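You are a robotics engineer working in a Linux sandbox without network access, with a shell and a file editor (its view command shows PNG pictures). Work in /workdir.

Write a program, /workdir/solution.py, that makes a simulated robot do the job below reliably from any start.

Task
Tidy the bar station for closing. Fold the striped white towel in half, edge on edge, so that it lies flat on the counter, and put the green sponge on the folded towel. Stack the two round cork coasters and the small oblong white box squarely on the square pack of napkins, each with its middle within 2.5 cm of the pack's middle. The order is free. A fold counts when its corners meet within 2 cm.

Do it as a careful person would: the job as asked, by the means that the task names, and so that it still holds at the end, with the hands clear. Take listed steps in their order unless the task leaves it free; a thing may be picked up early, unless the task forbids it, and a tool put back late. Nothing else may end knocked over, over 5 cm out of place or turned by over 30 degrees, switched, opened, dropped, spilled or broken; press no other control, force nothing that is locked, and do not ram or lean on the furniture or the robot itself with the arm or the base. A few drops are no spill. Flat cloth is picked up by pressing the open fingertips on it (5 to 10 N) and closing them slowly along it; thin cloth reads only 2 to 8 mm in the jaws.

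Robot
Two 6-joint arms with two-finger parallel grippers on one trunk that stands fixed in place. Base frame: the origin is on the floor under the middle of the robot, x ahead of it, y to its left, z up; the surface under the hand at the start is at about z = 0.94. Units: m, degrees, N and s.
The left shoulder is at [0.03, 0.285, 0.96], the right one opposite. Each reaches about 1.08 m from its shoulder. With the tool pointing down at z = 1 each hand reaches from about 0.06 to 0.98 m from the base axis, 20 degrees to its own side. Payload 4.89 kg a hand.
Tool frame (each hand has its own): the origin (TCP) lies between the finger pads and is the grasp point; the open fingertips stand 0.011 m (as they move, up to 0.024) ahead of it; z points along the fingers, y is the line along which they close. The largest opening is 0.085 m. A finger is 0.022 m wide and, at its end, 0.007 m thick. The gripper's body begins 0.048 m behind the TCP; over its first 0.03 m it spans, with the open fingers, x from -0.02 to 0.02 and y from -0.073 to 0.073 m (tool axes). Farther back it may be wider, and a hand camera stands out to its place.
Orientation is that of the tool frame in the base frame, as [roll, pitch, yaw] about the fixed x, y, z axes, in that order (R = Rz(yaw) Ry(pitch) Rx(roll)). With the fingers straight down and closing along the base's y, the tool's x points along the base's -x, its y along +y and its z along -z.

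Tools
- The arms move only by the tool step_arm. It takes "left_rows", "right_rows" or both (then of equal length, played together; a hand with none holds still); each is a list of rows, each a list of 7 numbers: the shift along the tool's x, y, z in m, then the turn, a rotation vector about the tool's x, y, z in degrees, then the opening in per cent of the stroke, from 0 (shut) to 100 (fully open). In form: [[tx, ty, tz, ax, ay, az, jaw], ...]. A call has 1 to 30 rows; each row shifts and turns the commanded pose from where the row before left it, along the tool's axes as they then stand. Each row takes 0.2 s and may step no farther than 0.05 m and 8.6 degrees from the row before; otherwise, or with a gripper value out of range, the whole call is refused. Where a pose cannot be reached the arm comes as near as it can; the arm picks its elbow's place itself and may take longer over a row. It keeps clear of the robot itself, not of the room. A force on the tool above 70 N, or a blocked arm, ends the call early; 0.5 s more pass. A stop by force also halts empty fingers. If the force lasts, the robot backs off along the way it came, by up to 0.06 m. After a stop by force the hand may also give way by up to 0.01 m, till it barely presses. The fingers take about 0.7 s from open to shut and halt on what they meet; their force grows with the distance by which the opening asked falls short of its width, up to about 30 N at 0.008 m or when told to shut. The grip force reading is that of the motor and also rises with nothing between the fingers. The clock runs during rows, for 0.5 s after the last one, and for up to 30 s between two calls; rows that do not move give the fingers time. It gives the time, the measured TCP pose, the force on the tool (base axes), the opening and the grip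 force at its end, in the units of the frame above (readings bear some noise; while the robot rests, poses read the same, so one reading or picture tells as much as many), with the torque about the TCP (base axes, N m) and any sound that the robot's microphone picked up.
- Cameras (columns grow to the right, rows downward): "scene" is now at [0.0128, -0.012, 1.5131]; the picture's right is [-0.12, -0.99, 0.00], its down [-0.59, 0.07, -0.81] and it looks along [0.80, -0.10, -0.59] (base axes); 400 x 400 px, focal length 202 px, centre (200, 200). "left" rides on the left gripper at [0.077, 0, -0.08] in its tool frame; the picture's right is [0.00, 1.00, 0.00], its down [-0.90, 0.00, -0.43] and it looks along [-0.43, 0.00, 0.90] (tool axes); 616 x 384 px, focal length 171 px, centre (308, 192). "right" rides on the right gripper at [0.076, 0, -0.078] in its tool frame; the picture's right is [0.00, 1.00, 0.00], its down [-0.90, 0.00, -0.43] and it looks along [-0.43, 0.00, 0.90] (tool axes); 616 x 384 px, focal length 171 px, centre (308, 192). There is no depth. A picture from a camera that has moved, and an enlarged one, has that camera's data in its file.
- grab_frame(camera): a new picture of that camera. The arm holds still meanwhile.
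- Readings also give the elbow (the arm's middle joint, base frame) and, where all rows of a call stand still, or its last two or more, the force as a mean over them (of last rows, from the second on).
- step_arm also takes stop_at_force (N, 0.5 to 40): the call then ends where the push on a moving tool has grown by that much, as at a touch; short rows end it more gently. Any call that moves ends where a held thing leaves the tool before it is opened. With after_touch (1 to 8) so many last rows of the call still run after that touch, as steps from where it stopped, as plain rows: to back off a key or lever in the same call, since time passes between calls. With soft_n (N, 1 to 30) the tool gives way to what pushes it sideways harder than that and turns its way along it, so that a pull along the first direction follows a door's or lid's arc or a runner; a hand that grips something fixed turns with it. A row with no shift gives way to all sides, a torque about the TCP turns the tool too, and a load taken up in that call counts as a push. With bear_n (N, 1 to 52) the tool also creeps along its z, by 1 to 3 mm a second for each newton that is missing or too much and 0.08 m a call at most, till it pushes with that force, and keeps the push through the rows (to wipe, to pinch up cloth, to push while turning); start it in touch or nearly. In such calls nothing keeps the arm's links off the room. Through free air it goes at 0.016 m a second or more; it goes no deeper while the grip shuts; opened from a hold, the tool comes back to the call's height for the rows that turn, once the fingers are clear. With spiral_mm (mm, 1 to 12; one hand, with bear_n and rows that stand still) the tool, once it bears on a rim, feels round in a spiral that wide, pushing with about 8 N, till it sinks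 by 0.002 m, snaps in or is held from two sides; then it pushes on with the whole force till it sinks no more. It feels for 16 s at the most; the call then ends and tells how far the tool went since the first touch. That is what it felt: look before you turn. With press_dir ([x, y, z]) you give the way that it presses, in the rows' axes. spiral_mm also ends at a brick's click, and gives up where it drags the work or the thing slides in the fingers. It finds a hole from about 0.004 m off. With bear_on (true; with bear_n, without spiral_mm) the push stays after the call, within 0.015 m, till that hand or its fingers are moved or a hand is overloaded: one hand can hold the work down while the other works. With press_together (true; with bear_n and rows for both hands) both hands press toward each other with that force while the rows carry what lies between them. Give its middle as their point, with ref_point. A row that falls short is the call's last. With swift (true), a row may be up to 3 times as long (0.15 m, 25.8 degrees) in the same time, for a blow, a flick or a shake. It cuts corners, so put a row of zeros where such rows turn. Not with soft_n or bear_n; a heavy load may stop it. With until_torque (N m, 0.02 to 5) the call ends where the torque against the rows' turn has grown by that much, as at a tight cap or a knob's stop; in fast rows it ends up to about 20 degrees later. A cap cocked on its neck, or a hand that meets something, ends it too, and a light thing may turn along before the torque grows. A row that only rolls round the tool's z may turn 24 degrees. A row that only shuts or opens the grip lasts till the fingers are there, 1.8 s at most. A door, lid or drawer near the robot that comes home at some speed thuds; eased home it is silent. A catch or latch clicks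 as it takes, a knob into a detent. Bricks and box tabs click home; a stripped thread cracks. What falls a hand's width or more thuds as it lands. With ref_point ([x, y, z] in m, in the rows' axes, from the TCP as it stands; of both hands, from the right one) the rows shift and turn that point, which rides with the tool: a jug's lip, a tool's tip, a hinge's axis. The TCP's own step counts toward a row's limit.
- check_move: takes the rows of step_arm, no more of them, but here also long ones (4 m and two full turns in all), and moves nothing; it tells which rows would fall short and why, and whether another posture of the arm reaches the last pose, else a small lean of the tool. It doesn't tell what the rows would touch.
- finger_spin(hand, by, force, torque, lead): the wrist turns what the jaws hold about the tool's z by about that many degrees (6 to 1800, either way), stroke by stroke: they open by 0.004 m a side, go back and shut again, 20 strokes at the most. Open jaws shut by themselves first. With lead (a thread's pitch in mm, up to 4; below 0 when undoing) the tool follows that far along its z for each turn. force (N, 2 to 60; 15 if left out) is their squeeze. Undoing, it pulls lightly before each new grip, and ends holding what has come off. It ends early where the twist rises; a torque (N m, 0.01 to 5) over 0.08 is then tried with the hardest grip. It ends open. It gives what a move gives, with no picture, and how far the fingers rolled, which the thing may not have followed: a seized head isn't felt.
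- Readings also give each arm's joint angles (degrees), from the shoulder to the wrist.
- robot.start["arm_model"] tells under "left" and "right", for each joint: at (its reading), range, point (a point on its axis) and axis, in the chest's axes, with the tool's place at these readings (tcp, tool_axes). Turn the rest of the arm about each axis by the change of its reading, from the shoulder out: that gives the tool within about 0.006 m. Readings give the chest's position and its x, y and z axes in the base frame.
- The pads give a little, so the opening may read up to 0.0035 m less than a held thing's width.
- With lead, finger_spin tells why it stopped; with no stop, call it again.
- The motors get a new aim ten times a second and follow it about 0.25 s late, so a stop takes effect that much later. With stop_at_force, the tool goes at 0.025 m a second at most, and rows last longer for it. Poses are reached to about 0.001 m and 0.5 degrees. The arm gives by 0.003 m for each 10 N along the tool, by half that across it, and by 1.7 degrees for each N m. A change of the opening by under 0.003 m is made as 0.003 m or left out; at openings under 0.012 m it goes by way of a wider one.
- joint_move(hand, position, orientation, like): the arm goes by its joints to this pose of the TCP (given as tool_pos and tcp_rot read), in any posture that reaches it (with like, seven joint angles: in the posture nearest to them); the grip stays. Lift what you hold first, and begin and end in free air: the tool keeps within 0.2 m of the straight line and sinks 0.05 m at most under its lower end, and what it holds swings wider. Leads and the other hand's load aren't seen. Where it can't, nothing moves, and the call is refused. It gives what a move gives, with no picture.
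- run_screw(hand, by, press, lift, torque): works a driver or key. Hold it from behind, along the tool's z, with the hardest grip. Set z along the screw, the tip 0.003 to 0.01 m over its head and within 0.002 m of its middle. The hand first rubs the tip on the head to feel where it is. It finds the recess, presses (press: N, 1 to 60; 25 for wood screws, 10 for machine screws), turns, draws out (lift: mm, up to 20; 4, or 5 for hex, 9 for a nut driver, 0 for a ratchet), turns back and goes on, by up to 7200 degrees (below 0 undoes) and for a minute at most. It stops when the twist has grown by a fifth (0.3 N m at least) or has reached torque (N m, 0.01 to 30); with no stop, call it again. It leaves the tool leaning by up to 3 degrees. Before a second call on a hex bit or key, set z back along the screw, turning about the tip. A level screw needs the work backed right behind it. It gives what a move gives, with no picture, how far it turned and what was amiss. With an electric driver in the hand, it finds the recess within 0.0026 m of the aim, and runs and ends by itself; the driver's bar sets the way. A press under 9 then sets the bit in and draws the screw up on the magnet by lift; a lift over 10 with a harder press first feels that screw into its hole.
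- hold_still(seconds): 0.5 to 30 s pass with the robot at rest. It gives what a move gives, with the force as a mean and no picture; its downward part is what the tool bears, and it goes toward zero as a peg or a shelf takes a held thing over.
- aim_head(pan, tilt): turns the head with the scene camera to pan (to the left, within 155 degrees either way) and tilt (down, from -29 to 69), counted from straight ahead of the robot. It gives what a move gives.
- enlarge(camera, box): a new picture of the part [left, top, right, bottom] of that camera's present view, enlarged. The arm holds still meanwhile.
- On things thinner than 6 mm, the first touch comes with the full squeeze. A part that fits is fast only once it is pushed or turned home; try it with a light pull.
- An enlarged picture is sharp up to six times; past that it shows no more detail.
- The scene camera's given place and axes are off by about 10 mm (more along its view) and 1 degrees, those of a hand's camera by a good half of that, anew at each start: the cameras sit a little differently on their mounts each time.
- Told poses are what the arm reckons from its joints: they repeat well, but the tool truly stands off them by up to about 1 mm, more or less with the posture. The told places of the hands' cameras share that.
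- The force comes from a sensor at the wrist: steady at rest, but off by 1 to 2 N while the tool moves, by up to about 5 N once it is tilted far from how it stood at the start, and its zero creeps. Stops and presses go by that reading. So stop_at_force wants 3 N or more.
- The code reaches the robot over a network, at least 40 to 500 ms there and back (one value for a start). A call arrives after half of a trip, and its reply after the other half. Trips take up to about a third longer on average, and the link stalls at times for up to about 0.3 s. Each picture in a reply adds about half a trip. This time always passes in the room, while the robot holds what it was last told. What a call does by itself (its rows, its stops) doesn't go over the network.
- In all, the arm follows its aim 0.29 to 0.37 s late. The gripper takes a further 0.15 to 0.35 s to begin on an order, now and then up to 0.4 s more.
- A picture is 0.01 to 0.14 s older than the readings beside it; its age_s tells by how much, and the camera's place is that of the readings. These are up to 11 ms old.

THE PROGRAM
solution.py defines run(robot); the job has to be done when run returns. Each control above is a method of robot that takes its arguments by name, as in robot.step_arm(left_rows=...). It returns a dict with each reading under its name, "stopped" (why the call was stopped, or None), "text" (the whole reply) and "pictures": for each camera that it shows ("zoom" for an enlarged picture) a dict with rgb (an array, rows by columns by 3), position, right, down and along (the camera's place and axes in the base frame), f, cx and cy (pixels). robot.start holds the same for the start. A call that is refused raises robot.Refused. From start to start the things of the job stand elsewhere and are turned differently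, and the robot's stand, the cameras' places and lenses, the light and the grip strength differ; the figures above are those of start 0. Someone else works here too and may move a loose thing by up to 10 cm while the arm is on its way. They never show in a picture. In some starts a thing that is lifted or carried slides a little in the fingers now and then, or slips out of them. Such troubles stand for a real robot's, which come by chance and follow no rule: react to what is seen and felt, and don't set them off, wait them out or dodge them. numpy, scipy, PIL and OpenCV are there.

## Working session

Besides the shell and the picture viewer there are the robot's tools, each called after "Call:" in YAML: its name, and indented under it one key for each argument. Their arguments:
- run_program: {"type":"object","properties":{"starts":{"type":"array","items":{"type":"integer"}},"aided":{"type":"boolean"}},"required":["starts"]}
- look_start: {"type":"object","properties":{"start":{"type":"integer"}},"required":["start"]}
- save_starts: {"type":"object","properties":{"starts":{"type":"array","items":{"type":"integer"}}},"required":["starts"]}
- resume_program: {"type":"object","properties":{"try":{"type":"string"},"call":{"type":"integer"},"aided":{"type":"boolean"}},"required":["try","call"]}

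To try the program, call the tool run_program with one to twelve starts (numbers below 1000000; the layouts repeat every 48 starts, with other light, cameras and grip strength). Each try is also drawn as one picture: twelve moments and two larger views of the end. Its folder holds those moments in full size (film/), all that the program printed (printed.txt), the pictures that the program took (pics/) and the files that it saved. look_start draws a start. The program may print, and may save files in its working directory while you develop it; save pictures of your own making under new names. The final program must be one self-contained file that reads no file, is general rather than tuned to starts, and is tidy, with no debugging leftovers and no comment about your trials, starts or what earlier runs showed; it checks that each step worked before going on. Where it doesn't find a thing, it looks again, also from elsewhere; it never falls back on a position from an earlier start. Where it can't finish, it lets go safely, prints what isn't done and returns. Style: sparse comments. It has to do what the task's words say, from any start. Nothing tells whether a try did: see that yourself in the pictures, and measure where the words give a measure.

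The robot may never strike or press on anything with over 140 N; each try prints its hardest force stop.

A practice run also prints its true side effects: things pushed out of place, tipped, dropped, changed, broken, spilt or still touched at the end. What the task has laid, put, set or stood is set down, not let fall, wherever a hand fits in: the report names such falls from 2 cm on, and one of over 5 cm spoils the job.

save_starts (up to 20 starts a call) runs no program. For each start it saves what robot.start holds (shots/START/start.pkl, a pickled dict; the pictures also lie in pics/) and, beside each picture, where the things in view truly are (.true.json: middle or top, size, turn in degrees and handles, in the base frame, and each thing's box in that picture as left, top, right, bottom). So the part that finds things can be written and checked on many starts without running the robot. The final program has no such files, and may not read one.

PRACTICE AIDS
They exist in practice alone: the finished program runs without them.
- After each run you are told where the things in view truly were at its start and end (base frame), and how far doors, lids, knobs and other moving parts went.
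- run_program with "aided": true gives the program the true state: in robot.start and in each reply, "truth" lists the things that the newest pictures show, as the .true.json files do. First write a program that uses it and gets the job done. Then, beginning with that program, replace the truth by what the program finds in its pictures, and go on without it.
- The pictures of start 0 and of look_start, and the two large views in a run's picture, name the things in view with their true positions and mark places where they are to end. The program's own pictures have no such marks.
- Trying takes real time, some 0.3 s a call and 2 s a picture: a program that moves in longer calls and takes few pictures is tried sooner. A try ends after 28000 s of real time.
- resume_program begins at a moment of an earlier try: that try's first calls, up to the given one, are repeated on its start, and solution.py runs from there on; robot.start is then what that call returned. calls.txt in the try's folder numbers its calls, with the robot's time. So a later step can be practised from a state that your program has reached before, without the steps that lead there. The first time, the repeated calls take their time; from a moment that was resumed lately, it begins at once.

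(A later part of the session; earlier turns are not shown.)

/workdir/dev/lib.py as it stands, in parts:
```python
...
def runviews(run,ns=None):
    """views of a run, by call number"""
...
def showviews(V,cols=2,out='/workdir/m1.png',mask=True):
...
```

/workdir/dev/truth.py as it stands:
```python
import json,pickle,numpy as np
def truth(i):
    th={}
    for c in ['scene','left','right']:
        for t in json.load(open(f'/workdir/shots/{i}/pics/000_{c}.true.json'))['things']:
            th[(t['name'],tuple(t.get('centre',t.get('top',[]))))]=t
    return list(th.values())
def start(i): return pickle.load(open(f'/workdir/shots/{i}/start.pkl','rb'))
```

```bash
cd /workdir; for s in 1 33; do echo == $s; grep -v refine runs/012_start$s/log.txt | sed -n '/^fold/,/^lay_sponge/p' | cut -c1-200 | sed 's/STOP.*/STOP/'; done; for s in 10 33 23; do echo == $s; grep -v refine runs/012_start$s/log.txt | sed -n '/^bring first/,/^let_go/p' | head -19 | cut -c1-260; done
```

```text
== 1
fold
  #16 t=39 27s n=24 l[0.599,0.347,1.086] F[-0.3,0.3,0.4] w47.2 g0 r[0.597,0.109,1.087] F[0.8,-0.2,0.4] w47.2 g0 
see_towel
  -> corners [[0.46,0.382],[0.458,0.084],[0.738,0.074],[0.74,0.374]] [[0.739, 0.074, 0.941], [0.742, 0.375, 0.941], [0.458, 0.383, 0.941], [0.456, 0.082, 0.943]] 0.943
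pinch
  #19 t=42 4s n=7 l[0.6,0.348,0.981] F[-0.2,0.3,0.6] w47.2 g0 r[0.599,0.109,0.982] F[0.5,-0.2,0.5] w47.2 g0 
  #20 t=44 6s n=6 stop_at_force=4 l[0.6,0.348,0.963] F[0.1,0.6,2.1] w47.6 g0 STOP
  #21 t=47 9s n=7 stop_at_force=4 r[0.599,0.109,0.963] F[0.6,-0.4,1.5] w47.2 g0 STOP
  #22 t=48 6s n=3 bear_n=7 l[0.601,0.348,0.962] F[-0.8,0.3,7.3] w47.6 g1 r[0.599,0.109,0.963] F[0.4,-0.6,5.5] w47.6 g1 
  #23 t=57 46s n=8 bear_n=7 l[0.601,0.348,0.965] F[-0.9,-0.1,6.5] w7.2 g5 r[0.599,0.11,0.966] F[0.8,-0.5,8.] w2.4 g20 
lay
  #24 t=60 23s n=13 l[0.656,0.348,1.109] F[-1.9,0.7,0.1] w6.8 g3 r[0.655,0.108,1.109] F[1.1,1.5,-1.8] w2.4 g20 
  #25 t=65 26s n=17 l[0.511,0.349,0.974] F[-2.1,0.7,0.4] w6.8 g3 r[0.509,0.11,0.975] F[2.6,0.7,-1.6] w2.4 g19 
  #26 t=67 13s n=4 l[0.511,0.349,0.974] F[-1.9,0.5,0.4] w25.6 g0 r[0.509,0.11,0.975] F[2.6,0.6,-1.7] w25.2 g0 
  #27 t=69 6s n=6 l[0.476,0.349,1.022] F[-1.9,1.,-0.3] w25.6 g0 r[0.475,0.109,1.023] F[1.9,1.6,-1.4] w25.2 g0 
  #28 t=72 4s n=10 l[0.594,0.359,1.171] F[0.2,0.,0.1] w85.2 g0 r[0.594,0.099,1.17] F[1.2,0.,-0.7] w85.2 g0 
see_towel
  -> corners [[0.515,0.385],[0.499,0.075],[0.633,0.063],[0.651,0.366]] [[0.634, 0.066, 0.941], [0.652, 0.366, 0.945], [0.609, 0.379, 0.941], [0.586, 0.082, 0.941]] 0.95
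lay_sponge
== 33
fold
  #16 t=39 26s n=24 l[0.598,0.296,1.086] F[0.3,-0.1,0.6] w46.1 g0 r[0.595,0.058,1.086] F[-0.4,0.1,-0.4] w48.5 g0 
see_towel
  -> corners [[0.738,0.326],[0.46,0.33],[0.458,0.034],[0.74,0.024]] [[0.74, 0.023, 0.941], [0.742, 0.325, 0.941], [0.458, 0.333, 0.941], [0.456, 0.032, 0.943]] 0.943
pinch
  #19 t=42 3s n=7 l[0.599,0.298,0.981] F[0.2,-0.5,0.6] w46.1 g0 r[0.6,0.059,0.981] F[0.,-0.1,-0.4] w48.5 g0 
  #20 t=44 5s n=7 stop_at_force=4 l[0.599,0.298,0.963] F[0.2,-0.2,2.1] w46.1 g0 STOP
  #21 t=46 10s n=6 stop_at_force=4 r[0.599,0.059,0.963] F[0.2,0.3,1.1] w44.4 g1 STOP
  #22 t=48 6s n=3 bear_n=7 l[0.599,0.298,0.963] F[-0.4,0.1,6.6] w46.4 g1 r[0.599,0.059,0.963] F[0.4,-0.1,5.9] w46.4 g0 
  #23 t=51 16s n=8 bear_n=7 l[0.599,0.298,0.966] F[-1.1,-2.5,7.3] w2.0 g33 r[0.598,0.059,0.965] F[0.3,2.3,5.7] w2.0 g32 
lay
  #24 t=54 23s n=13 l[0.656,0.297,1.109] F[-0.1,-1.6,-0.6] w2.0 g33 r[0.656,0.059,1.109] F[-0.7,0.4,-0.6] w2.0 g31 
  #25 t=58 28s n=17 l[0.51,0.297,0.974] F[0.4,-2.1,0.8] w2.0 g33 r[0.51,0.058,0.974] F[0.,1.6,-0.7] w2.0 g31 
  #26 t=60 10s n=4 l[0.51,0.298,0.974] F[0.,-1.5,-0.2] w25.2 g0 r[0.51,0.058,0.974] F[0.1,0.6,-0.3] w25.2 g0 
  #27 t=62 6s n=6 l[0.475,0.298,1.023] F[1.5,-0.2,0.2] w25.2 g0 r[0.476,0.058,1.023] F[0.1,-0.2,-0.6] w25.2 g0 
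  #28 t=65 4s n=10 l[0.596,0.31,1.169] F[-0.3,0.1,-0.2] w85.2 g0 r[0.594,0.051,1.171] F[0.,0.1,0.2] w85.2 g0 
see_towel
  -> corners [[0.502,0.338],[0.502,0.028],[0.638,0.02],[0.642,0.324]] [[0.636, 0.023, 0.941], [0.643, 0.323, 0.941], [0.602, 0.333, 0.941], [0.606, 0.035, 0.942]] 0.952
lay_sponge
== 10
bring first coaster
  #45 t=106 6s n=12 l[0.781,0.227,1.083] F[-1.,0.1,1.4] w85.3 g0 r[0.806,0.086,1.081] F[0.4,-0.5,-0.5] w85.3 g0 
find first coaster
spot first coaster
  -> True [0.844,0.165] yaw 0 foot 0.940 true [0.843, 0.165, 0.943] tilt 0 err 0.6
carry first coaster
take first coaster
  #48 t=108 4s n=5 l[0.809,0.232,1.012] F[-1.,-0.1,1.3] w0.0 g18 r[0.834,0.09,1.012] F[0.,-0.1,-0.1] w0.0 g20 
  #49 t=112 6s n=13 stop_at_force=4 l[0.826,0.234,0.966] F[-1.,-0.2,1.2] w0.0 g18 r[0.85,0.094,0.966] F[-0.9,-0.5,-0.2] w0.0 g21 
  #50 t=114 3s n=4 l[0.827,0.226,0.966] F[-1.4,0.4,1.3] w0.0 g17 r[0.849,0.103,0.965] F[-0.8,-0.8,-0.5] w0.0 g20 
  #51 t=116 6s n=6 bear_n=6 press_together=True l[0.828,0.224,0.966] F[-2.1,5.2,1.3] w0.0 g18 r[0.85,0.103,0.966] F[1.1,-5.2,-0.3] w0.0 g15 
ferry first coaster
  #52 t=120 10s n=16 bear_n=6 press_together=True l[0.659,0.012,1.022] F[-0.8,0.2,1.] w0.0 g18 r[0.678,-0.098,1.02] F[-0.2,0.2,-0.5] w0.0 g20 
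  TROUBLE in ferry the first coaster is not in the fingers
  TROUBLE in carry the first coaster is not in the fingers
  TROUBLE in bring the first coaster is not in the fingers
  TROUBLE in pile the first coaster is not in the fingers
let_go
bring first coaster
== 33
bring first coaster
  #47 t=104 4s n=9 l[0.713,0.033,1.09] F[-0.1,0.3,-0.5] w85.2 g0 r[0.738,-0.108,1.09] F[-0.2,0.,-0.1] w85.2 g0 
find first coaster
spot first coaster
  -> True [0.724,-0.037] yaw 0 foot 0.940 true [0.724, -0.037, 0.943] tilt 0 err 0.6
carry first coaster
take first coaster
  #50 t=107 4s n=5 l[0.712,0.035,1.015] F[0.2,0.1,0.9] w0.0 g24 r[0.736,-0.108,1.016] F[0.4,0.3,0.1] w0.0 g24 
  #51 t=110 6s n=13 stop_at_force=4 l[0.712,0.034,0.966] F[0.3,-0.1,0.] w0.0 g24 r[0.736,-0.106,0.965] F[-0.1,0.2,-0.2] w0.0 g25 
  #52 t=112 3s n=4 l[0.713,0.025,0.965] F[-0.3,0.,0.2] w0.0 g24 r[0.734,-0.099,0.965] F[0.3,-0.5,0.1] w0.0 g25 
  #53 t=114 4s n=6 bear_n=6 press_together=True l[0.714,0.024,0.965] F[-1.2,5.9,0.7] w0.0 g23 r[0.734,-0.098,0.965] F[0.7,-5.2,0.1] w0.0 g23 
ferry first coaster
  #54 t=116 7s n=9 bear_n=6 press_together=True l[0.706,-0.131,1.022] F[-0.1,0.2,0.5] w0.0 g25 r[0.799,-0.208,1.02] F[-0.3,0.4,-0.7] w0.0 g25 
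  #55 t=118 3s n=6 bear_n=6 press_together=True l[0.712,-0.134,1.005] F[-0.1,0.2,0.] w0.0 g24 r[0.794,-0.203,1.005] F[0.,0.3,-0.4] w0.0 g25 
  #56 t=120 3s n=4 l[0.705,-0.129,1.005] F[0.5,-0.8,-0.1] w0.0 g24 r[0.8,-0.209,1.004] F[0.3,0.1,-0.5] w0.0 g24 
  #57 t=122 4s n=9 l[0.695,-0.121,1.13] F[0.4,-0.3,-0.5] w85.2 g0 r[0.791,-0.201,1.13] F[-0.1,0.,-0.3] w84.8 g0 
find first coaster
spot first coaster
  -> False [0.753,-0.169] yaw 40 foot 0.980 true [0.734, -0.083, 0.964] tilt 25 err 88.3
== 23
bring first coaster
  #45 t=122 5s n=12 l[0.76,-0.18,1.071] F[0.7,0.5,0.1] w85.2 g0 r[0.761,-0.324,1.072] F[1.3,-0.1,1.6] w85.2 g0 
find first coaster
spot first coaster
  -> True [0.832,-0.252] yaw 0 foot 0.940 true [0.833, -0.252, 0.943] tilt 0 err 1.0
carry first coaster
take first coaster
  #48 t=124 4s n=5 l[0.798,-0.18,1.008] F[0.8,0.6,-0.5] w0.0 g33 r[0.797,-0.324,1.007] F[0.6,-0.2,1.5] w0.0 g34 
  #49 t=127 7s n=13 stop_at_force=4 l[0.823,-0.18,0.964] F[0.9,-0.2,-0.6] w0.0 g34 r[0.823,-0.324,0.965] F[1.9,-0.2,0.7] w0.0 g34 
  #50 t=128 3s n=4 l[0.823,-0.189,0.964] F[0.5,0.2,-0.6] w0.0 g34 r[0.824,-0.315,0.965] F[1.8,-0.6,1.1] w0.0 g34 
  #51 t=130 7s n=6 bear_n=6 press_together=True l[0.824,-0.19,0.965] F[0.6,5.8,-0.5] w0.0 g34 r[0.823,-0.315,0.965] F[1.9,-5.4,1.5] w0.0 g33 
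ferry first coaster
  #52 t=133 8s n=11 bear_n=6 press_together=True l[0.912,-0.057,1.02] F[0.9,0.2,-0.8] w0.0 g34 r[0.911,-0.177,1.021] F[1.6,-0.9,1.7] w0.0 g35 
  #53 t=135 4s n=6 bear_n=6 press_together=True l[0.911,-0.066,1.004] F[0.4,0.4,-0.4] w0.0 g34 r[0.911,-0.169,1.004] F[1.5,-0.6,1.5] w0.0 g35 
  #54 t=137 4s n=4 l[0.912,-0.057,1.005] F[1.2,0.,-1.] w0.0 g34 r[0.912,-0.177,1.004] F[1.6,-0.1,1.] w0.0 g34 
  #55 t=139 5s n=9 l[0.846,-0.058,1.112] F[0.9,0.3,-0.6] w84.9 g0 r[0.847,-0.177,1.111] F[2.1,0.1,1.1] w85.2 g0 
find first coaster
spot first coaster
  -> False [0.92,-0.117] yaw 0 foot 0.980 true [0.863, -0.206, 0.943] tilt 0 err 105.6
```

```bash
cd /workdir/dev; python3 -c "
from lib import *
V=[]
for r in ('012_start1/','012_start33','012_start10','012_start23'):
    W=runviews(r,range(28,33)); V+=list(W.values())[:2]
showviews(V,mask=False)"
```

```text
Traceback (most recent call last):
  File "<string>", line 5, in <module>
    W=runviews(r,range(28,33)); V+=list(W.values())[:2]
  File "/workdir/dev/lib.py", line 38, in runviews
    d=glob.glob(f'/workdir/runs/{run}*')[0]; P=pickle.load(open(d+'/pics.pkl','rb')); rig=Rig(FakeRobot(start(0))); out={}
                                                           ~~~~^^^^^^^^^^^^^^^^^^^^
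NotADirectoryError: [Errno 20] Not a directory: '/workdir/runs/012_start1/log.txt/pics.pkl'
```

View /workdir/m1.png

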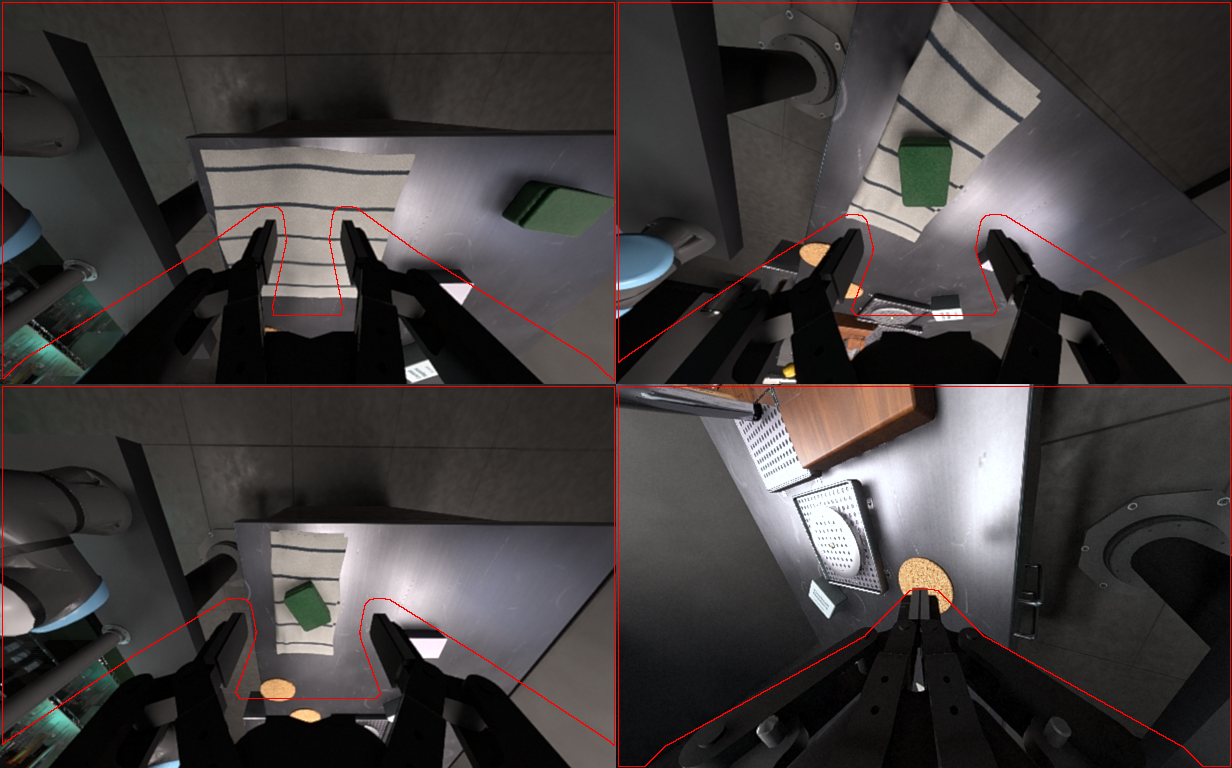

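```bash
cd /workdir; ls; ls dev runs; cat dev/build.sh; wc -l dev/p*.py; cat dev/p1_core.py
```

```text
__pycache__
dev
m1.png
m2.png
pics
runs
shots
solution.py
start0
summ.py
summ2.py
dev:
base.py
build.sh
cal0.pkl
cal10.pkl
cal16.pkl
cal23.pkl
cal25.pkl
cal3.pkl
cal30.pkl
cal33.pkl
cal36.pkl
cal46.pkl
cal5.pkl
cal8.pkl
dbg.py
e1.py
e2.py
e3.py
e4.py
e5.py
e6.py
kin.py
lib.py
mont.py
others.py
others2.py
p1_core.py
p1_old.txt
p2_old.txt
p2_vision.py
p3_plan.py
p4_rig.py
p5_job.py
t1.py
t10.py
t2.py
t3.py
t4.py
t5.py
t6.py
t7.py
t8.py
t9.py
truth.py

runs:
002_start1
005_start1
006_start1
007_start2
007_start5
007_start8
008_start1
009_start0
009_start5
010_start0
010_start10
010_start16
010_start23
010_start25
010_start3
010_start30
010_start33
010_start36
010_start46
010_start5
010_start8
011_start1
012_start1
012_start10
012_start23
012_start33
#!/bin/bash
cd /workdir/dev; cat p1_core.py p2_vision.py p3_plan.py p4_rig.py p5_job.py "$@" > ../solution.py; python3 -m py_compile ../solution.py && wc -l ../solution.py
  209 dev/p1_core.py
  268 dev/p2_vision.py
  253 dev/p3_plan.py
  126 dev/p4_rig.py
  306 dev/p5_job.py
 1162 total
"""Close the bar station: fold the towel, put the sponge on it, stack coasters and box on the napkins."""
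import heapq
import itertools
from dataclasses import dataclass, replace

import cv2
import numpy as np
from scipy import ndimage, optimize
from scipy.spatial.transform import Rotation

HANDS = ("left", "right")
SIDE = {"left": 1, "right": -1}
OTHER = {"left": "right", "right": "left"}
UP = np.array([0.0, 0.0, 1.0])
COUNTER = 0.94
STROKE = 0.085
SIZE = {"coaster": (0.1, 0.1, 0.006), "pack": (0.085, 0.085, 0.04), "box": (0.1, 0.06, 0.03), "sponge": (0.09, 0.06, 0.031)}


class Trouble(Exception):
    """A step did not go as planned."""


# ---------------------------------------------------------------- geometry

def norm(v):
    return float(np.sqrt(np.dot(v, v)))


def unit(v):
    return np.asarray(v, float) / max(norm(v), 1e-9)


def heading(deg):
    return np.array([np.cos(np.radians(deg)), np.sin(np.radians(deg))])


def bearing(v):
    return float(np.degrees(np.arctan2(v[1], v[0])))


def wrap(deg, period=360):
    return (deg + period / 2) % period - period / 2


def at(xy, z=0.0):
    return np.array([xy[0], xy[1], z], float)


def spin(deg):
    c, s = heading(deg)
    return np.array([[c, -s], [s, c]])


def rotation(vector_deg):
    return cv2.Rodrigues(np.radians(np.asarray(vector_deg, float)))[0]


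def rotation_vector(R):
    return Rotation.from_matrix(R).as_rotvec(degrees=True)


def attitude(yaw, lean=(0.0, 0.0)):
    """Fingers down with the camera behind the bearing `yaw`, then the tips leant along the vector `lean`."""
    c, s = heading(yaw)
    return rotation([lean[1], -lean[0], 0]) @ np.array([[-c, -s, 0], [-s, c, 0], [0, 0, -1]])


def yaw_and_lean(R):
    lean = unit(R[:2, 2]) * np.degrees(np.arccos(np.clip(-R[2, 2], -1, 1)))
    return bearing(rotation([-lean[1], lean[0], 0]) @ -R[:, 0]), lean


def tip_length(jaw):
    return float(np.interp(jaw, [0, 25, 50, 75, 100], [0.0237, 0.0242, 0.0221, 0.0182, 0.011]))


def cuboid(xs, ys, zs):
    return np.array(list(itertools.product(xs, ys, zs)))


def finger_edges(jaw, depths=(0,)):
    """Points on the fingers' edges in the tool frame, at these depths behind the tips."""
    half, tip = STROKE * jaw / 200, tip_length(jaw)
    return np.array([(x, side * y, tip - d) for d in depths for x in (-0.011, 0.011) for side in (-1, 1)
                     for y in (half, half + 0.005 + 0.1 * d)])


def gripper_parts(jaw):
    """Convex parts of the gripper in its tool frame, each given by its corners."""
    half, tip = STROKE * jaw / 200, tip_length(jaw)
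    parts = [cuboid((-0.03, 0.03), (-0.04, 0.04), (-0.056, -0.075))]
    for s in (-1, 1):
        knuckle = cuboid((-0.016, 0.016), (s * half, s * (half + 0.025)), (tip - 0.045,))
        parts.append(np.vstack([cuboid((-0.011, 0.011), (s * half, s * (half + 0.007)), (tip,)), knuckle]))
        parts.append(np.vstack([knuckle, cuboid((-0.02, 0.02), (s * 0.01, s * (0.063 + half / 4)), (-0.06, -0.078))]))
    return parts


@dataclass
class Pose:
    p: np.ndarray
    R: np.ndarray
    jaw: float = 100.0

    def shifted(self, shift):
        return replace(self, p=self.p + shift)

    def back(self, distance):
        return self.shifted(-distance * self.R[:, 2])

    def place(self, local):
        return self.p + local @ self.R.T

    @property
    def lowest(self):
        return self.place(finger_edges(self.jaw))[:, 2].min()


@dataclass
class Thing:
    kind: str
    xy: np.ndarray
    yaw: float = 0.0
    foot: float = COUNTER
    size: tuple = None

    def __post_init__(self):
        self.size = self.size or SIZE[self.kind]
        self.top = self.foot + self.size[2]
        self.half = np.array(self.size[:2]) / 2
        self.radius = self.half[0] if self.kind == "coaster" else norm(self.half)

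    def outside(self, points):
        """Distance of points from the footprint, below zero within it."""
        local = (np.asarray(points)[..., :2] - self.xy) @ spin(self.yaw)
        if self.kind == "coaster":
            return np.linalg.norm(local, axis=-1) - self.radius
        over = np.abs(local) - self.half
        return np.linalg.norm(np.maximum(over, 0), axis=-1) + np.minimum(over.max(axis=-1), 0)

    def outline(self, count=12):
        """Points along the edge and their outward normals."""
        if self.kind == "coaster":
            normals = heading(np.arange(4 * count) * 90 / count).T
            return self.xy + normals * self.radius, normals
        normals = np.repeat([(1.0, 0), (0, 1), (-1, 0), (0, -1)], count, axis=0)
        points = self.half * (normals + np.abs(normals[:, ::-1]) * np.tile(np.linspace(-0.85, 0.85, count), 4)[:, None])
        return self.xy + points @ spin(self.yaw).T, normals @ spin(self.yaw).T


def carried(hold, thing, goal):
    """The poses that the hands of a hold take when they have brought the thing to the goal."""
    turn = rotation(UP * (goal.yaw - thing.yaw))
    return {hand: Pose(at(goal.xy, goal.foot) + turn @ (pose.p - at(thing.xy, thing.foot)), turn @ pose.R, pose.jaw)
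            for hand, pose in hold.items()}


def shifted(hold, shift):
    return {hand: pose.shifted(shift) for hand, pose in hold.items()}


def backed(hold, distance):
    """The hold drawn back along its mean tool axis."""
    return shifted(hold, -distance * unit(sum(pose.R[:, 2] for pose in hold.values())))


def with_jaw(hold, jaw):
    return {hand: replace(pose, jaw=jaw) for hand, pose in hold.items()}


class Arm:
    """Closed-form model of one arm with its elbow up."""

    def __init__(self, start, hand):
        model = start["arm_model"][hand]
        points, axes = np.array(model["point"]), np.array(model["axis"])
        self.side = SIDE[hand]
        self.base = points[0] + start["chest position"]
        self.upper, self.fore = (norm(np.cross(points[b] - points[a], axes[1])) for a, b in ((1, 3), (3, 4)))
        self.offset = abs((points[6] - points[0]) @ axes[1])
        self.neck = abs((points[6] - points[5]) @ axes[5])
        self.tool = abs((model["tcp"] - points[5]) @ axes[6])

    def solve(self, pose):
        """Reach to spare, angle of the last joint, and the chain of links from the gripper to the elbow."""
        R = pose.R
        wrist = pose.p - self.tool * R[:, 2]
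        d = wrist - self.base
        azimuth = np.arctan2(d[1], d[0]) + self.side * np.arcsin(min(1, self.offset / norm(d[:2])))
        out = np.array([np.cos(azimuth), np.sin(azimuth), 0])
        neck = unit(out * -R[2, 2] + UP * (R[:, 2] @ out))
        second = wrist - self.neck * neck
        first = second + self.side * self.offset * np.array([-out[1], out[0], 0])
        u, v = (first - self.base) @ out, first[2] - self.base[2]
        span = np.hypot(u, v)
        rise = np.arctan2(v, u) + np.arccos(min(1, (self.upper ** 2 + span ** 2 - self.fore ** 2) / (2 * self.upper * span)))
        elbow = self.base + self.upper * (np.cos(rise) * out + np.sin(rise) * UP)
        roll = np.degrees(np.arctan2(-R[:, 1] @ neck, -R[:, 0] @ neck))
        return self.upper + self.fore - span, roll, (pose.p - 0.09 * R[:, 2], wrist, second, first, elbow)

    def spheres(self, pose):
        """Centres and radii of balls that cover the camera and the arm from the gripper's body to the elbow."""
        chain = self.solve(pose)[2]
        centres = [a + (b - a) * k / n for a, b, n in zip(chain, chain[1:], (5, 2, 3, 8)) for k in range(n)]
        return np.array([pose.place(np.array([0.075, 0, -0.09]))] + centres), np.repeat([0.028, 0.042, 0.05, 0.055], [1, 5, 2, 11])

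    def outward(self, xy):
        return unit(np.asarray(xy)[:2] - self.base[:2])
```

```bash
cd /workdir; cat dev/p4_rig.py; cat dev/p5_job.py
```

```text
# ---------------------------------------------------------------- motion

AIRY = COUNTER + 0.135


class Rig:
    """The robot, moved by poses in the base frame. A hold is a dict of poses by hand."""

    def __init__(self, robot):
        self.robot, self.state = robot, robot.start
        self.arms = {hand: Arm(robot.start, hand) for hand in HANDS}
        self.cameras = {hand: Camera() for hand in HANDS}
        self.jaw = dict.fromkeys(HANDS, 100.0)

    def pose(self, hand):
        R = Rotation.from_euler("xyz", self.state[hand + "_tcp_rot"], degrees=True).as_matrix()
        return Pose(np.array(self.state[hand + "_tool_pos"]), R, self.jaw[hand])

    def now(self, hands=HANDS):
        return {hand: self.pose(hand) for hand in hands}

    def width(self, hand):
        return self.state[hand + "_grip_width"]

    def support(self, hands):
        return sum(self.state[hand + "_force"][2] for hand in hands)

    def within(self, hold):
        """The hold, drawn toward the robot as far as the reach demands."""
        for hand in list(hold) * 4:
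            lack = 0.004 - self.arms[hand].solve(hold[hand])[0]
            if lack > 0:
                hold = shifted(hold, -at(lack * self.arms[hand].outward(hold[hand].p)))
        return hold

    def between(self, hand, a, b):
        """A function for the poses from a to b, and the angle turned; the last joint never passes its stop."""
        (yaw, lean), (yaw_b, lean_b) = yaw_and_lean(a.R), yaw_and_lean(b.R)
        roll = self.arms[hand].solve(b)[1] - self.arms[hand].solve(a)[1]
        turn = roll + wrap(yaw_b - yaw - roll)

        def pose(t):
            return Pose(a.p + t * (b.p - a.p), attitude(yaw + t * turn, lean + t * (lean_b - lean)), a.jaw + t * (b.jaw - a.jaw))

        return pose, abs(turn) + norm(lean_b - lean)

    def path(self, *holds, step=0.036, least=1):
        path, last = [], self.now(holds[0])
        for hold in holds:
            legs = {hand: self.between(hand, last[hand], hold[hand]) for hand in hold}
            count = int(np.ceil(max(least, *(max(norm(hold[h].p - last[h].p) / step, legs[h][1] / 8) for h in hold))))
            path += [{hand: legs[hand][0](k / count) for hand in hold} for k in range(1, count + 1)]
            last = hold
        return path

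    def play(self, path, **options):
        """Run through the holds, one a row; gives why the robot stopped early, or None."""
        rows = {}
        for hand in path[0]:
            poses = [self.pose(hand)] + [hold[hand] for hold in path]
            rows[hand] = np.array([[*(a.R.T @ (b.p - a.p)), *rotation_vector(a.R.T @ b.R), np.clip(b.jaw, 0, 100)]
                                   for a, b in zip(poses, poses[1:])]).tolist()
        for k in range(0, len(path), 30):
            try:
                self.state = self.robot.step_arm(**{hand + "_rows": rows[hand][k:k + 30] for hand in rows}, **options)
            except self.robot.Refused as refusal:
                raise Trouble(f"a move was refused: {refusal}")
            self.jaw.update({hand: rows[hand][k:k + 30][-1][6] for hand in rows})
            if self.state["stopped"]:
                return self.state["stopped"]
        return None

    def miss(self, hold):
        return max(norm(self.pose(hand).p - pose.p) for hand, pose in hold.items())

    def follow(self, path, **options):
        stopped = self.play(path + path[-1:], **options)
        if stopped or self.miss(path[-1]) > 0.012:
            raise Trouble(f"a move fell short: {stopped or 'the pose was not reached'}")

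    def move(self, *holds, step=0.036, least=1, **options):
        self.follow(self.path(*holds, step=step, least=least), **options)

    def feel(self, hold, force=4):
        """Go slowly until something is touched; gives the distance left."""
        self.play(self.path(hold, step=0.004), stop_at_force=force)
        return self.miss(hold)

    def grip(self, hands, jaw, rows=4):
        self.play([with_jaw(self.now(hands), jaw)] * rows)

    def travel(self, hold):
        """Go through free air, above all that stands on the counter; a hand that is not named parks."""
        idle = {hand: self.parked(hand) for hand in HANDS if hand not in hold}
        idle = {hand: pose for hand, pose in idle.items() if self.miss({hand: pose}) > 0.02}
        hold = {hand: self.within({hand: pose})[hand] for hand, pose in {**hold, **idle}.items()}
        stages = [hold]
        if self.miss(hold) > 0.05 or any(self.between(h, self.pose(h), hold[h])[1] > 15 for h in hold):
            stages[:0] = [{hand: pose.shifted(UP * max(0, AIRY - pose.lowest)) for hand, pose in end.items()}
                          for end in (self.now(hold), hold)]
        path = [{hand: self.within({hand: pose})[hand] for hand, pose in stage.items()} for stage in self.path(*stages)]
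        if idle and len(idle) < len(hold) and min(map(self.apart, path)) < 0.03:
            self.travel({**self.now(), **idle})
            return self.travel({hand: pose for hand, pose in hold.items() if hand not in idle})
        self.follow(path)

    def apart(self, hold):
        (a, ra), (b, rb) = (self.arms[hand].spheres(hold[hand]) for hand in HANDS)
        return (np.linalg.norm(a[:, None] - b, axis=-1) - ra[:, None] - rb).min()

    def parked(self, hand):
        return Pose(np.array([0.36, SIDE[hand] * 0.4, 1.2]), attitude(0))

    def view(self, hand, picture, load=None):
        view, pose = View(picture, self.cameras[hand]), self.pose(hand)
        for part in gripper_parts(min(100, 100 * self.width(hand) / STROKE)):
            view.hide_hull(pose.place(part))
        view.hide_balls(*self.arms[OTHER[hand]].spheres(self.pose(OTHER[hand])))
        if load:
            view.hide_hull(np.array([at(xy, z) for xy in load.outline()[0] for z in (load.foot, load.top)]))
        return view

    def look(self, hands=HANDS, load=None):
        return [self.view(hand, self.robot.grab_frame(camera=hand)["pictures"][hand], load) for hand in hands]


# ---------------------------------------------------------------- the job

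NAMES = {"first coaster": "coaster", "second coaster": "coaster", "pack": "pack", "box": "box", "sponge": "sponge"}
# Stations of the left hand as (place, yaw, forward lean); the right hand mirrors them.
SWEEPS = ((((0.5, 0.22, 1.22), 0, 0), ((0.62, 0.24, 1.2), -90, 0), ((0.81, 0.2, 1.14), -60, 22), ((0.75, 0.24, 1.18), 0, 12),
           ((0.62, 0.17, 1.18), 75, 0)),
          (((0.48, 0.32, 1.2), -45, 0), ((0.7, 0.14, 1.14), -20, 5), ((0.9, 0.26, 1.12), -90, 30), ((0.86, 0.14, 1.12), -80, 28)))
SEEN = 0.46
HOVER = 0.125
SQUEEZE = {"bear_n": 6, "press_together": True}
# The towel's way down as (draw toward the robot, height of the fingertips).
LAY = ((0, 0.15), (0.01, 0.126), (0.06, 0.066), (0.125, 0.016), (0.145, 0.012))
LAY_LEAN = 35


class Job:
    def __init__(self, robot):
        self.rig = Rig(robot)
        self.scene, self.things = None, {}
        self.corners, self.open_corners = None, None
        self.stack = ["pack"]

    # ------------------------------------------------------------ looking

    def sweep(self, stations):
        views = []
        for (x, y, z), yaw, lean in stations:
            self.rig.travel({hand: Pose(np.array([x, SIDE[hand] * y, z]), attitude(SIDE[hand] * yaw, (lean, 0))) for hand in HANDS})
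            views += self.rig.look()
        return views

    def see_towel(self, views, expected=None):
        outline = cloth_outline(views, [t for t in self.things.values() if t.kind != "towel" and t.kind != "sponge"], expected)
        if outline is None:
            raise Trouble("the towel is not to be seen")
        centre, size, yaw = cv2.minAreaRect(outline.astype(np.float32))
        self.things["towel"] = Thing("towel", np.array(centre), yaw, size=(*size, 0.006))
        self.corners = quadrangle(outline)

    def identify(self, views, reach, least):
        """Name the best supported finds that do not overlap; gives them with their single fits."""
        self.things.clear()
        self.see_towel(views)
        allowed = self.things["towel"].outside(AREA.xy) > 0.015
        finds = [refine(views, guess, reach) for kind in SIZE for guess in candidates(views, kind, COUNTER, allowed)]
        marks = []
        for thing, support, fits in sorted(finds, key=lambda find: -find[1]):
            names = [name for name, kind in NAMES.items() if kind == thing.kind and name not in self.things]
            if names and support > least and all(other.outside(thing.xy) > 0.02 for other, _ in marks):
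                self.things[names[0]] = thing
                marks.append((thing, fits))
        return marks

    def survey(self):
        if self.scene:
            return
        cameras, views = list(self.rig.cameras.values()), []
        for stations in SWEEPS:
            views += self.sweep(stations)
            for camera in cameras:
                camera.balance([view for view in views if view.camera is camera])
            marks = self.identify(views, 0.018, 0.42)
            calibrate(marks, cameras)
            calibrate([(thing, refine(views, thing, 0.014)[2]) for thing, _ in marks], cameras)
            if len(self.identify(views, 0.009, SEEN)) == len(NAMES):
                self.see_towel(views)
                self.scene = Scene(self.rig.arms, self.things, clutter_map(views, self.things.values()))
                return
        raise Trouble("not found: " + ", ".join(name for name in NAMES if name not in self.things))

    def spot(self, name, views, radius=0.13, feet=None):
        """Update the thing's place from these views; tells whether they show it."""
        thing = self.things[name]
        finds = [refine(views, thing, 0.012)[:2]]
        for foot in feet or (thing.foot,):
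            allowed = np.linalg.norm(AREA.xy - thing.xy, axis=-1) < radius
            for other in self.scene.others(name):
                if other.top > foot + 0.002 and (other.kind, thing.kind) != ("towel", "sponge"):
                    allowed &= other.outside(AREA.xy) > 0.015
            finds += [refine(views, guess, 0.008)[:2] for guess in candidates(views, thing.kind, foot, allowed)[:3]]
        found, support = max(finds, key=lambda find: find[1] - 0.5 * min(norm(find[0].xy - thing.xy), 0.1))
        if support < SEEN:
            return False
        found = refine(views, found, 0.004)[0]
        self.things[name] = replace(found, yaw=thing.yaw + wrap(found.yaw - thing.yaw, 90 if thing.kind == "pack" else 180))
        return True

    def overlook(self, xy):
        """Views of a place from both hands, well above it."""
        hold = {}
        for hand in HANDS:
            place = at(np.clip(xy, (0.42, -0.3), (1.0, 0.3)) + (0, SIDE[hand] * 0.13), 1.17)
            lean = np.interp(norm(place[:2] - self.rig.arms[hand].base[:2]), (0.7, 0.95), (0, 35))
            hold[hand] = Pose(place, attitude(-90 * SIDE[hand], (lean, 0)))
        self.rig.travel(self.rig.within(hold))
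        return self.rig.look()

    def find(self, name, hands=()):
        """Look for the thing from where the hands are, then from above, then all over the counter."""
        thing = self.things[name]
        if hands and self.spot(name, self.rig.look(hands)):
            return
        views = self.overlook(thing.xy)
        if self.spot(name, views, 0.2, {thing.foot, COUNTER}):
            return
        for stations in SWEEPS:
            views += self.sweep(stations)
            if self.spot(name, views, 2, {thing.foot, COUNTER}):
                return
        raise Trouble(f"the {name} is not to be found")

    # ------------------------------------------------------------ the towel

    def fold(self):
        if self.open_corners is not None:
            return
        for _ in range(3):
            before = self.corners
            self.rig.travel(backed(self.scene.pinch_plan(before)[0], HOVER))
            self.see_towel(self.rig.look(), self.things["towel"])
            if np.linalg.norm(before[:, None] - self.corners, axis=-1).min(axis=1).max() < 0.012:
                break
            self.see_towel(self.overlook(self.things["towel"].xy))
        hold, across = self.scene.pinch_plan(self.corners)
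        self.pinch(hold)
        self.open_corners = self.corners
        self.lay(hold, across)
        self.see_towel(self.overlook(self.things["towel"].xy))

    def pinch(self, hold):
        rig = self.rig
        rig.move(backed(hold, 0.05), shifted(hold, 0.02 * UP), step=0.02)
        for hand, pose in hold.items():
            if rig.feel({hand: pose.shifted(-0.004 * UP)}) > 0.012:
                raise Trouble("something lies on the towel")
        rig.play([rig.now()] * 3, bear_n=7)
        rig.play(rig.path(with_jaw(rig.now(), 0), least=7) + [with_jaw(rig.now(), 0)], bear_n=7)

    def lay(self, pinch, across):
        """Lift the towel by its middle line till it hangs double, and draw it down toward the robot."""
        rig, line = self.rig, spin(90) @ across
        tip = np.array([0, 0, tip_length(0)])
        for ahead in (0.07, 0.035, 0):
            way = [{hand: standing(attitude(bearing(-SIDE[hand] * line), LAY_LEAN * across), 0, tip,
                                   pose.place(tip)[:2] + (ahead - draw) * across, COUNTER + height)
                    for hand, pose in pinch.items()} for draw, height in LAY]
            if np.isfinite(self.scene.cost(way[0], ())):
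                break
        rig.follow([rig.within(hold) for hold in rig.path(shifted(rig.now(), 0.03 * UP), way[0], step=0.015)])
        rig.move(*way[1:], step=0.015)
        rig.grip(HANDS, 30)
        rig.move(backed(rig.now(), 0.06), step=0.015)

    # ------------------------------------------------------------ carrying and pushing

    def bring(self, name, goals, base):
        """Take the thing to one of the goals, by pushes or by a halt on the way where the reach demands it."""
        for _ in range(14):
            thing = self.things[name]
            plan = self.scene.carrier(name, goals(), base)
            carry = direct = plan(thing.xy, FAIR)
            if not carry and thing.kind != "coaster":
                carry = self.scene.relay(name, goals(), base)
            push = None if carry else self.scene.push_plan(name, plan)
            if not carry and not push and not (carry := (direct := plan(thing.xy))):
                raise Trouble(f"there is no way to take the {name}")
            hold = shifted(push[0], -PUSH_GAP * at(push[1])) if push else carry[1]
            self.rig.travel(with_jaw(backed(hold if push else loosened(hold), HOVER), 100))
            self.find(name, list(hold))
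            seen = self.things[name]
            hold, moved = carried(hold, thing, seen), norm(seen.xy - thing.xy)
            if moved > 0.015 or abs(seen.yaw - thing.yaw) > 10 or self.rig.miss(backed(hold, HOVER)) > 0.06:
                continue
            if moved > 0.003 and not np.isfinite(self.scene.cost(hold if push else loosened(hold), ())):
                continue
            if push:
                self.push(name, hold, *push[1:])
            else:
                self.carry(name, hold, carry[2], base if direct else ())
                if direct:
                    return
        raise Trouble(f"the {name} would not come to its place")

    def descend(self, hold):
        self.rig.move(backed(hold, 0.05), least=4)
        if self.rig.feel(hold) > 0.003:
            raise Trouble("the fingers met something on their way down")

    def withdraw(self, name, hands):
        """Take the hands up from the thing and see where it lies."""
        now = self.rig.now(hands)
        self.rig.move(backed(now, 0.03), backed(now, 0.06), with_jaw(self.rig.within(backed(now, HOVER)), 100), step=0.018)
        self.find(name, hands)

    def push(self, name, hold, way, length):
        self.descend(hold)
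        end = shifted(hold, at((length + PUSH_GAP) * way))
        self.rig.play(self.rig.path(end, step=0.005), stop_at_force=12)
        self.things[name] = replace(self.things[name], xy=self.things[name].xy + (length - self.rig.miss(end)) * way)
        self.rig.move(self.rig.within(shifted(self.rig.now(hold), at(-0.003 * way))), least=2)
        self.withdraw(name, list(hold))

    def take(self, name, hold):
        """Close on the thing; gives it as it now lies in the hold."""
        rig, thing = self.rig, self.things[name]
        self.descend(loosened(hold))
        if thing.kind == "coaster":
            rig.move(hold, least=3)
            rig.play([rig.now()] * 6, **SQUEEZE)
            return thing
        hand, = hold
        rig.grip(hold, hold[hand].jaw - (10 if thing.kind == "box" else 0), 6)
        return aligned(thing, hold)

    def check_hold(self, name, hold):
        rig = self.rig
        if len(hold) == 2:
            held = abs(norm(rig.pose("left").p - rig.pose("right").p) - norm(hold["left"].p - hold["right"].p)) < 0.006
        else:
            hand, = hold
            held = self.things[name].kind == "sponge" or abs(rig.width(hand) - SIZE["box"][1]) < 0.005
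        if not held:
            raise Trouble(f"the {name} is not in the fingers")

    def ferry(self, name, hold, thing, goal):
        """Move the held thing, low over what stands between, to just above the goal."""
        rig, start = self.rig, self.things[name]
        count = int(max(norm(goal.xy - start.xy) / 0.02, abs(goal.yaw - start.yaw) / 7, 1))
        stages = [replace(thing, xy=start.xy + t * (goal.xy - start.xy), yaw=start.yaw + t * (goal.yaw - start.yaw))
                  for t in np.linspace(0, 1, count + 1)]
        holds = [rig.within(self.scene.raised(carried(hold, thing, stage), stage, self.scene.others(name))) for stage in stages]
        holds = [{hand: replace(pose, jaw=rig.jaw[hand]) for hand, pose in stage.items()} for stage in holds]
        self.things[name] = replace(goal, foot=COUNTER)
        rig.follow(rig.path(*holds, step=0.03), **(SQUEEZE if len(hold) == 2 else {}))
        self.check_hold(name, hold)

    def carry(self, name, hold, goal, base):
        rig = self.rig
        thing = self.things[name] = self.take(name, hold)
        self.check_hold(name, hold)
        self.ferry(name, hold, thing, goal)
        end = {hand: replace(pose, jaw=rig.jaw[hand]) for hand, pose in carried(hold, thing, goal).items()}
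        if len(hold) == 2:
            rig.move(shifted(end, 0.006 * UP), end, step=0.005, **SQUEEZE)
            rig.move(loosened(rig.now()), least=3)
        else:
            rig.move(shifted(end, 0.012 * UP), step=0.01)
            rig.feel(shifted(end, -0.004 * UP), 3)
            rig.grip(hold, 100)
        self.things[name] = goal
        self.withdraw(name, list(hold))

    # ------------------------------------------------------------ the sponge and the stack

    def lay_sponge(self):
        def goals():
            towel = self.things["towel"]
            yaw = towel.yaw + 90 * (towel.size[1] > towel.size[0])
            return [(abs(wrap(turn, 180)) / 100, Thing("sponge", towel.xy, yaw + turn, COUNTER + 0.005)) for turn in range(-180, 180, 15)]

        for _ in range(3):
            if self.things["towel"].outside(self.things["sponge"].xy) < -0.05:
                return
            self.bring("sponge", goals, ["towel"])
        raise Trouble("the sponge does not lie on the towel")

    def pile(self):
        for _ in range(8):
            left = [name for name in NAMES if name != "sponge" and name not in self.stack]
            if not left:
                return
            name = min(left, key=lambda n: (n == "box", norm(self.things[n].xy - self.things["pack"].xy)))

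            def goals():
                pack, foot = self.things["pack"], self.things[self.stack[-1]].top
                if name == "box":
                    return [((skew / 12) ** 2, Thing("box", pack.xy, pack.yaw + side + skew, foot))
                            for skew in (0, 8, -8, 16, -16) for side in (0, 90, 180, 270)]
                return [(0, Thing("coaster", pack.xy, self.things[name].yaw + turn, foot)) for turn in sorted(range(-50, 51, 10), key=abs)]

            if self.stack == ["pack"]:
                self.find("pack")
            self.bring(name, goals, self.stack)
            if self.things[name].foot > COUNTER and norm(self.things[name].xy - self.things["pack"].xy) < 0.015:
                self.stack.append(name)
        raise Trouble("the stack is not complete")

    def let_go(self):
        rig = self.rig
        rig.grip(HANDS, 100)
        rig.play(rig.path({hand: rig.within({hand: pose.back(0.1 * (pose.lowest < AIRY))})[hand] for hand, pose in rig.now().items()}, step=0.02))


def run(robot):
    job = Job(robot)
    for step in (job.survey, job.fold, job.lay_sponge, job.pile):
        for _ in range(3):
            try:
                step()
                break
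            except Trouble as trouble:
                print(trouble)
                job.let_go()
    job.rig.travel({})
```

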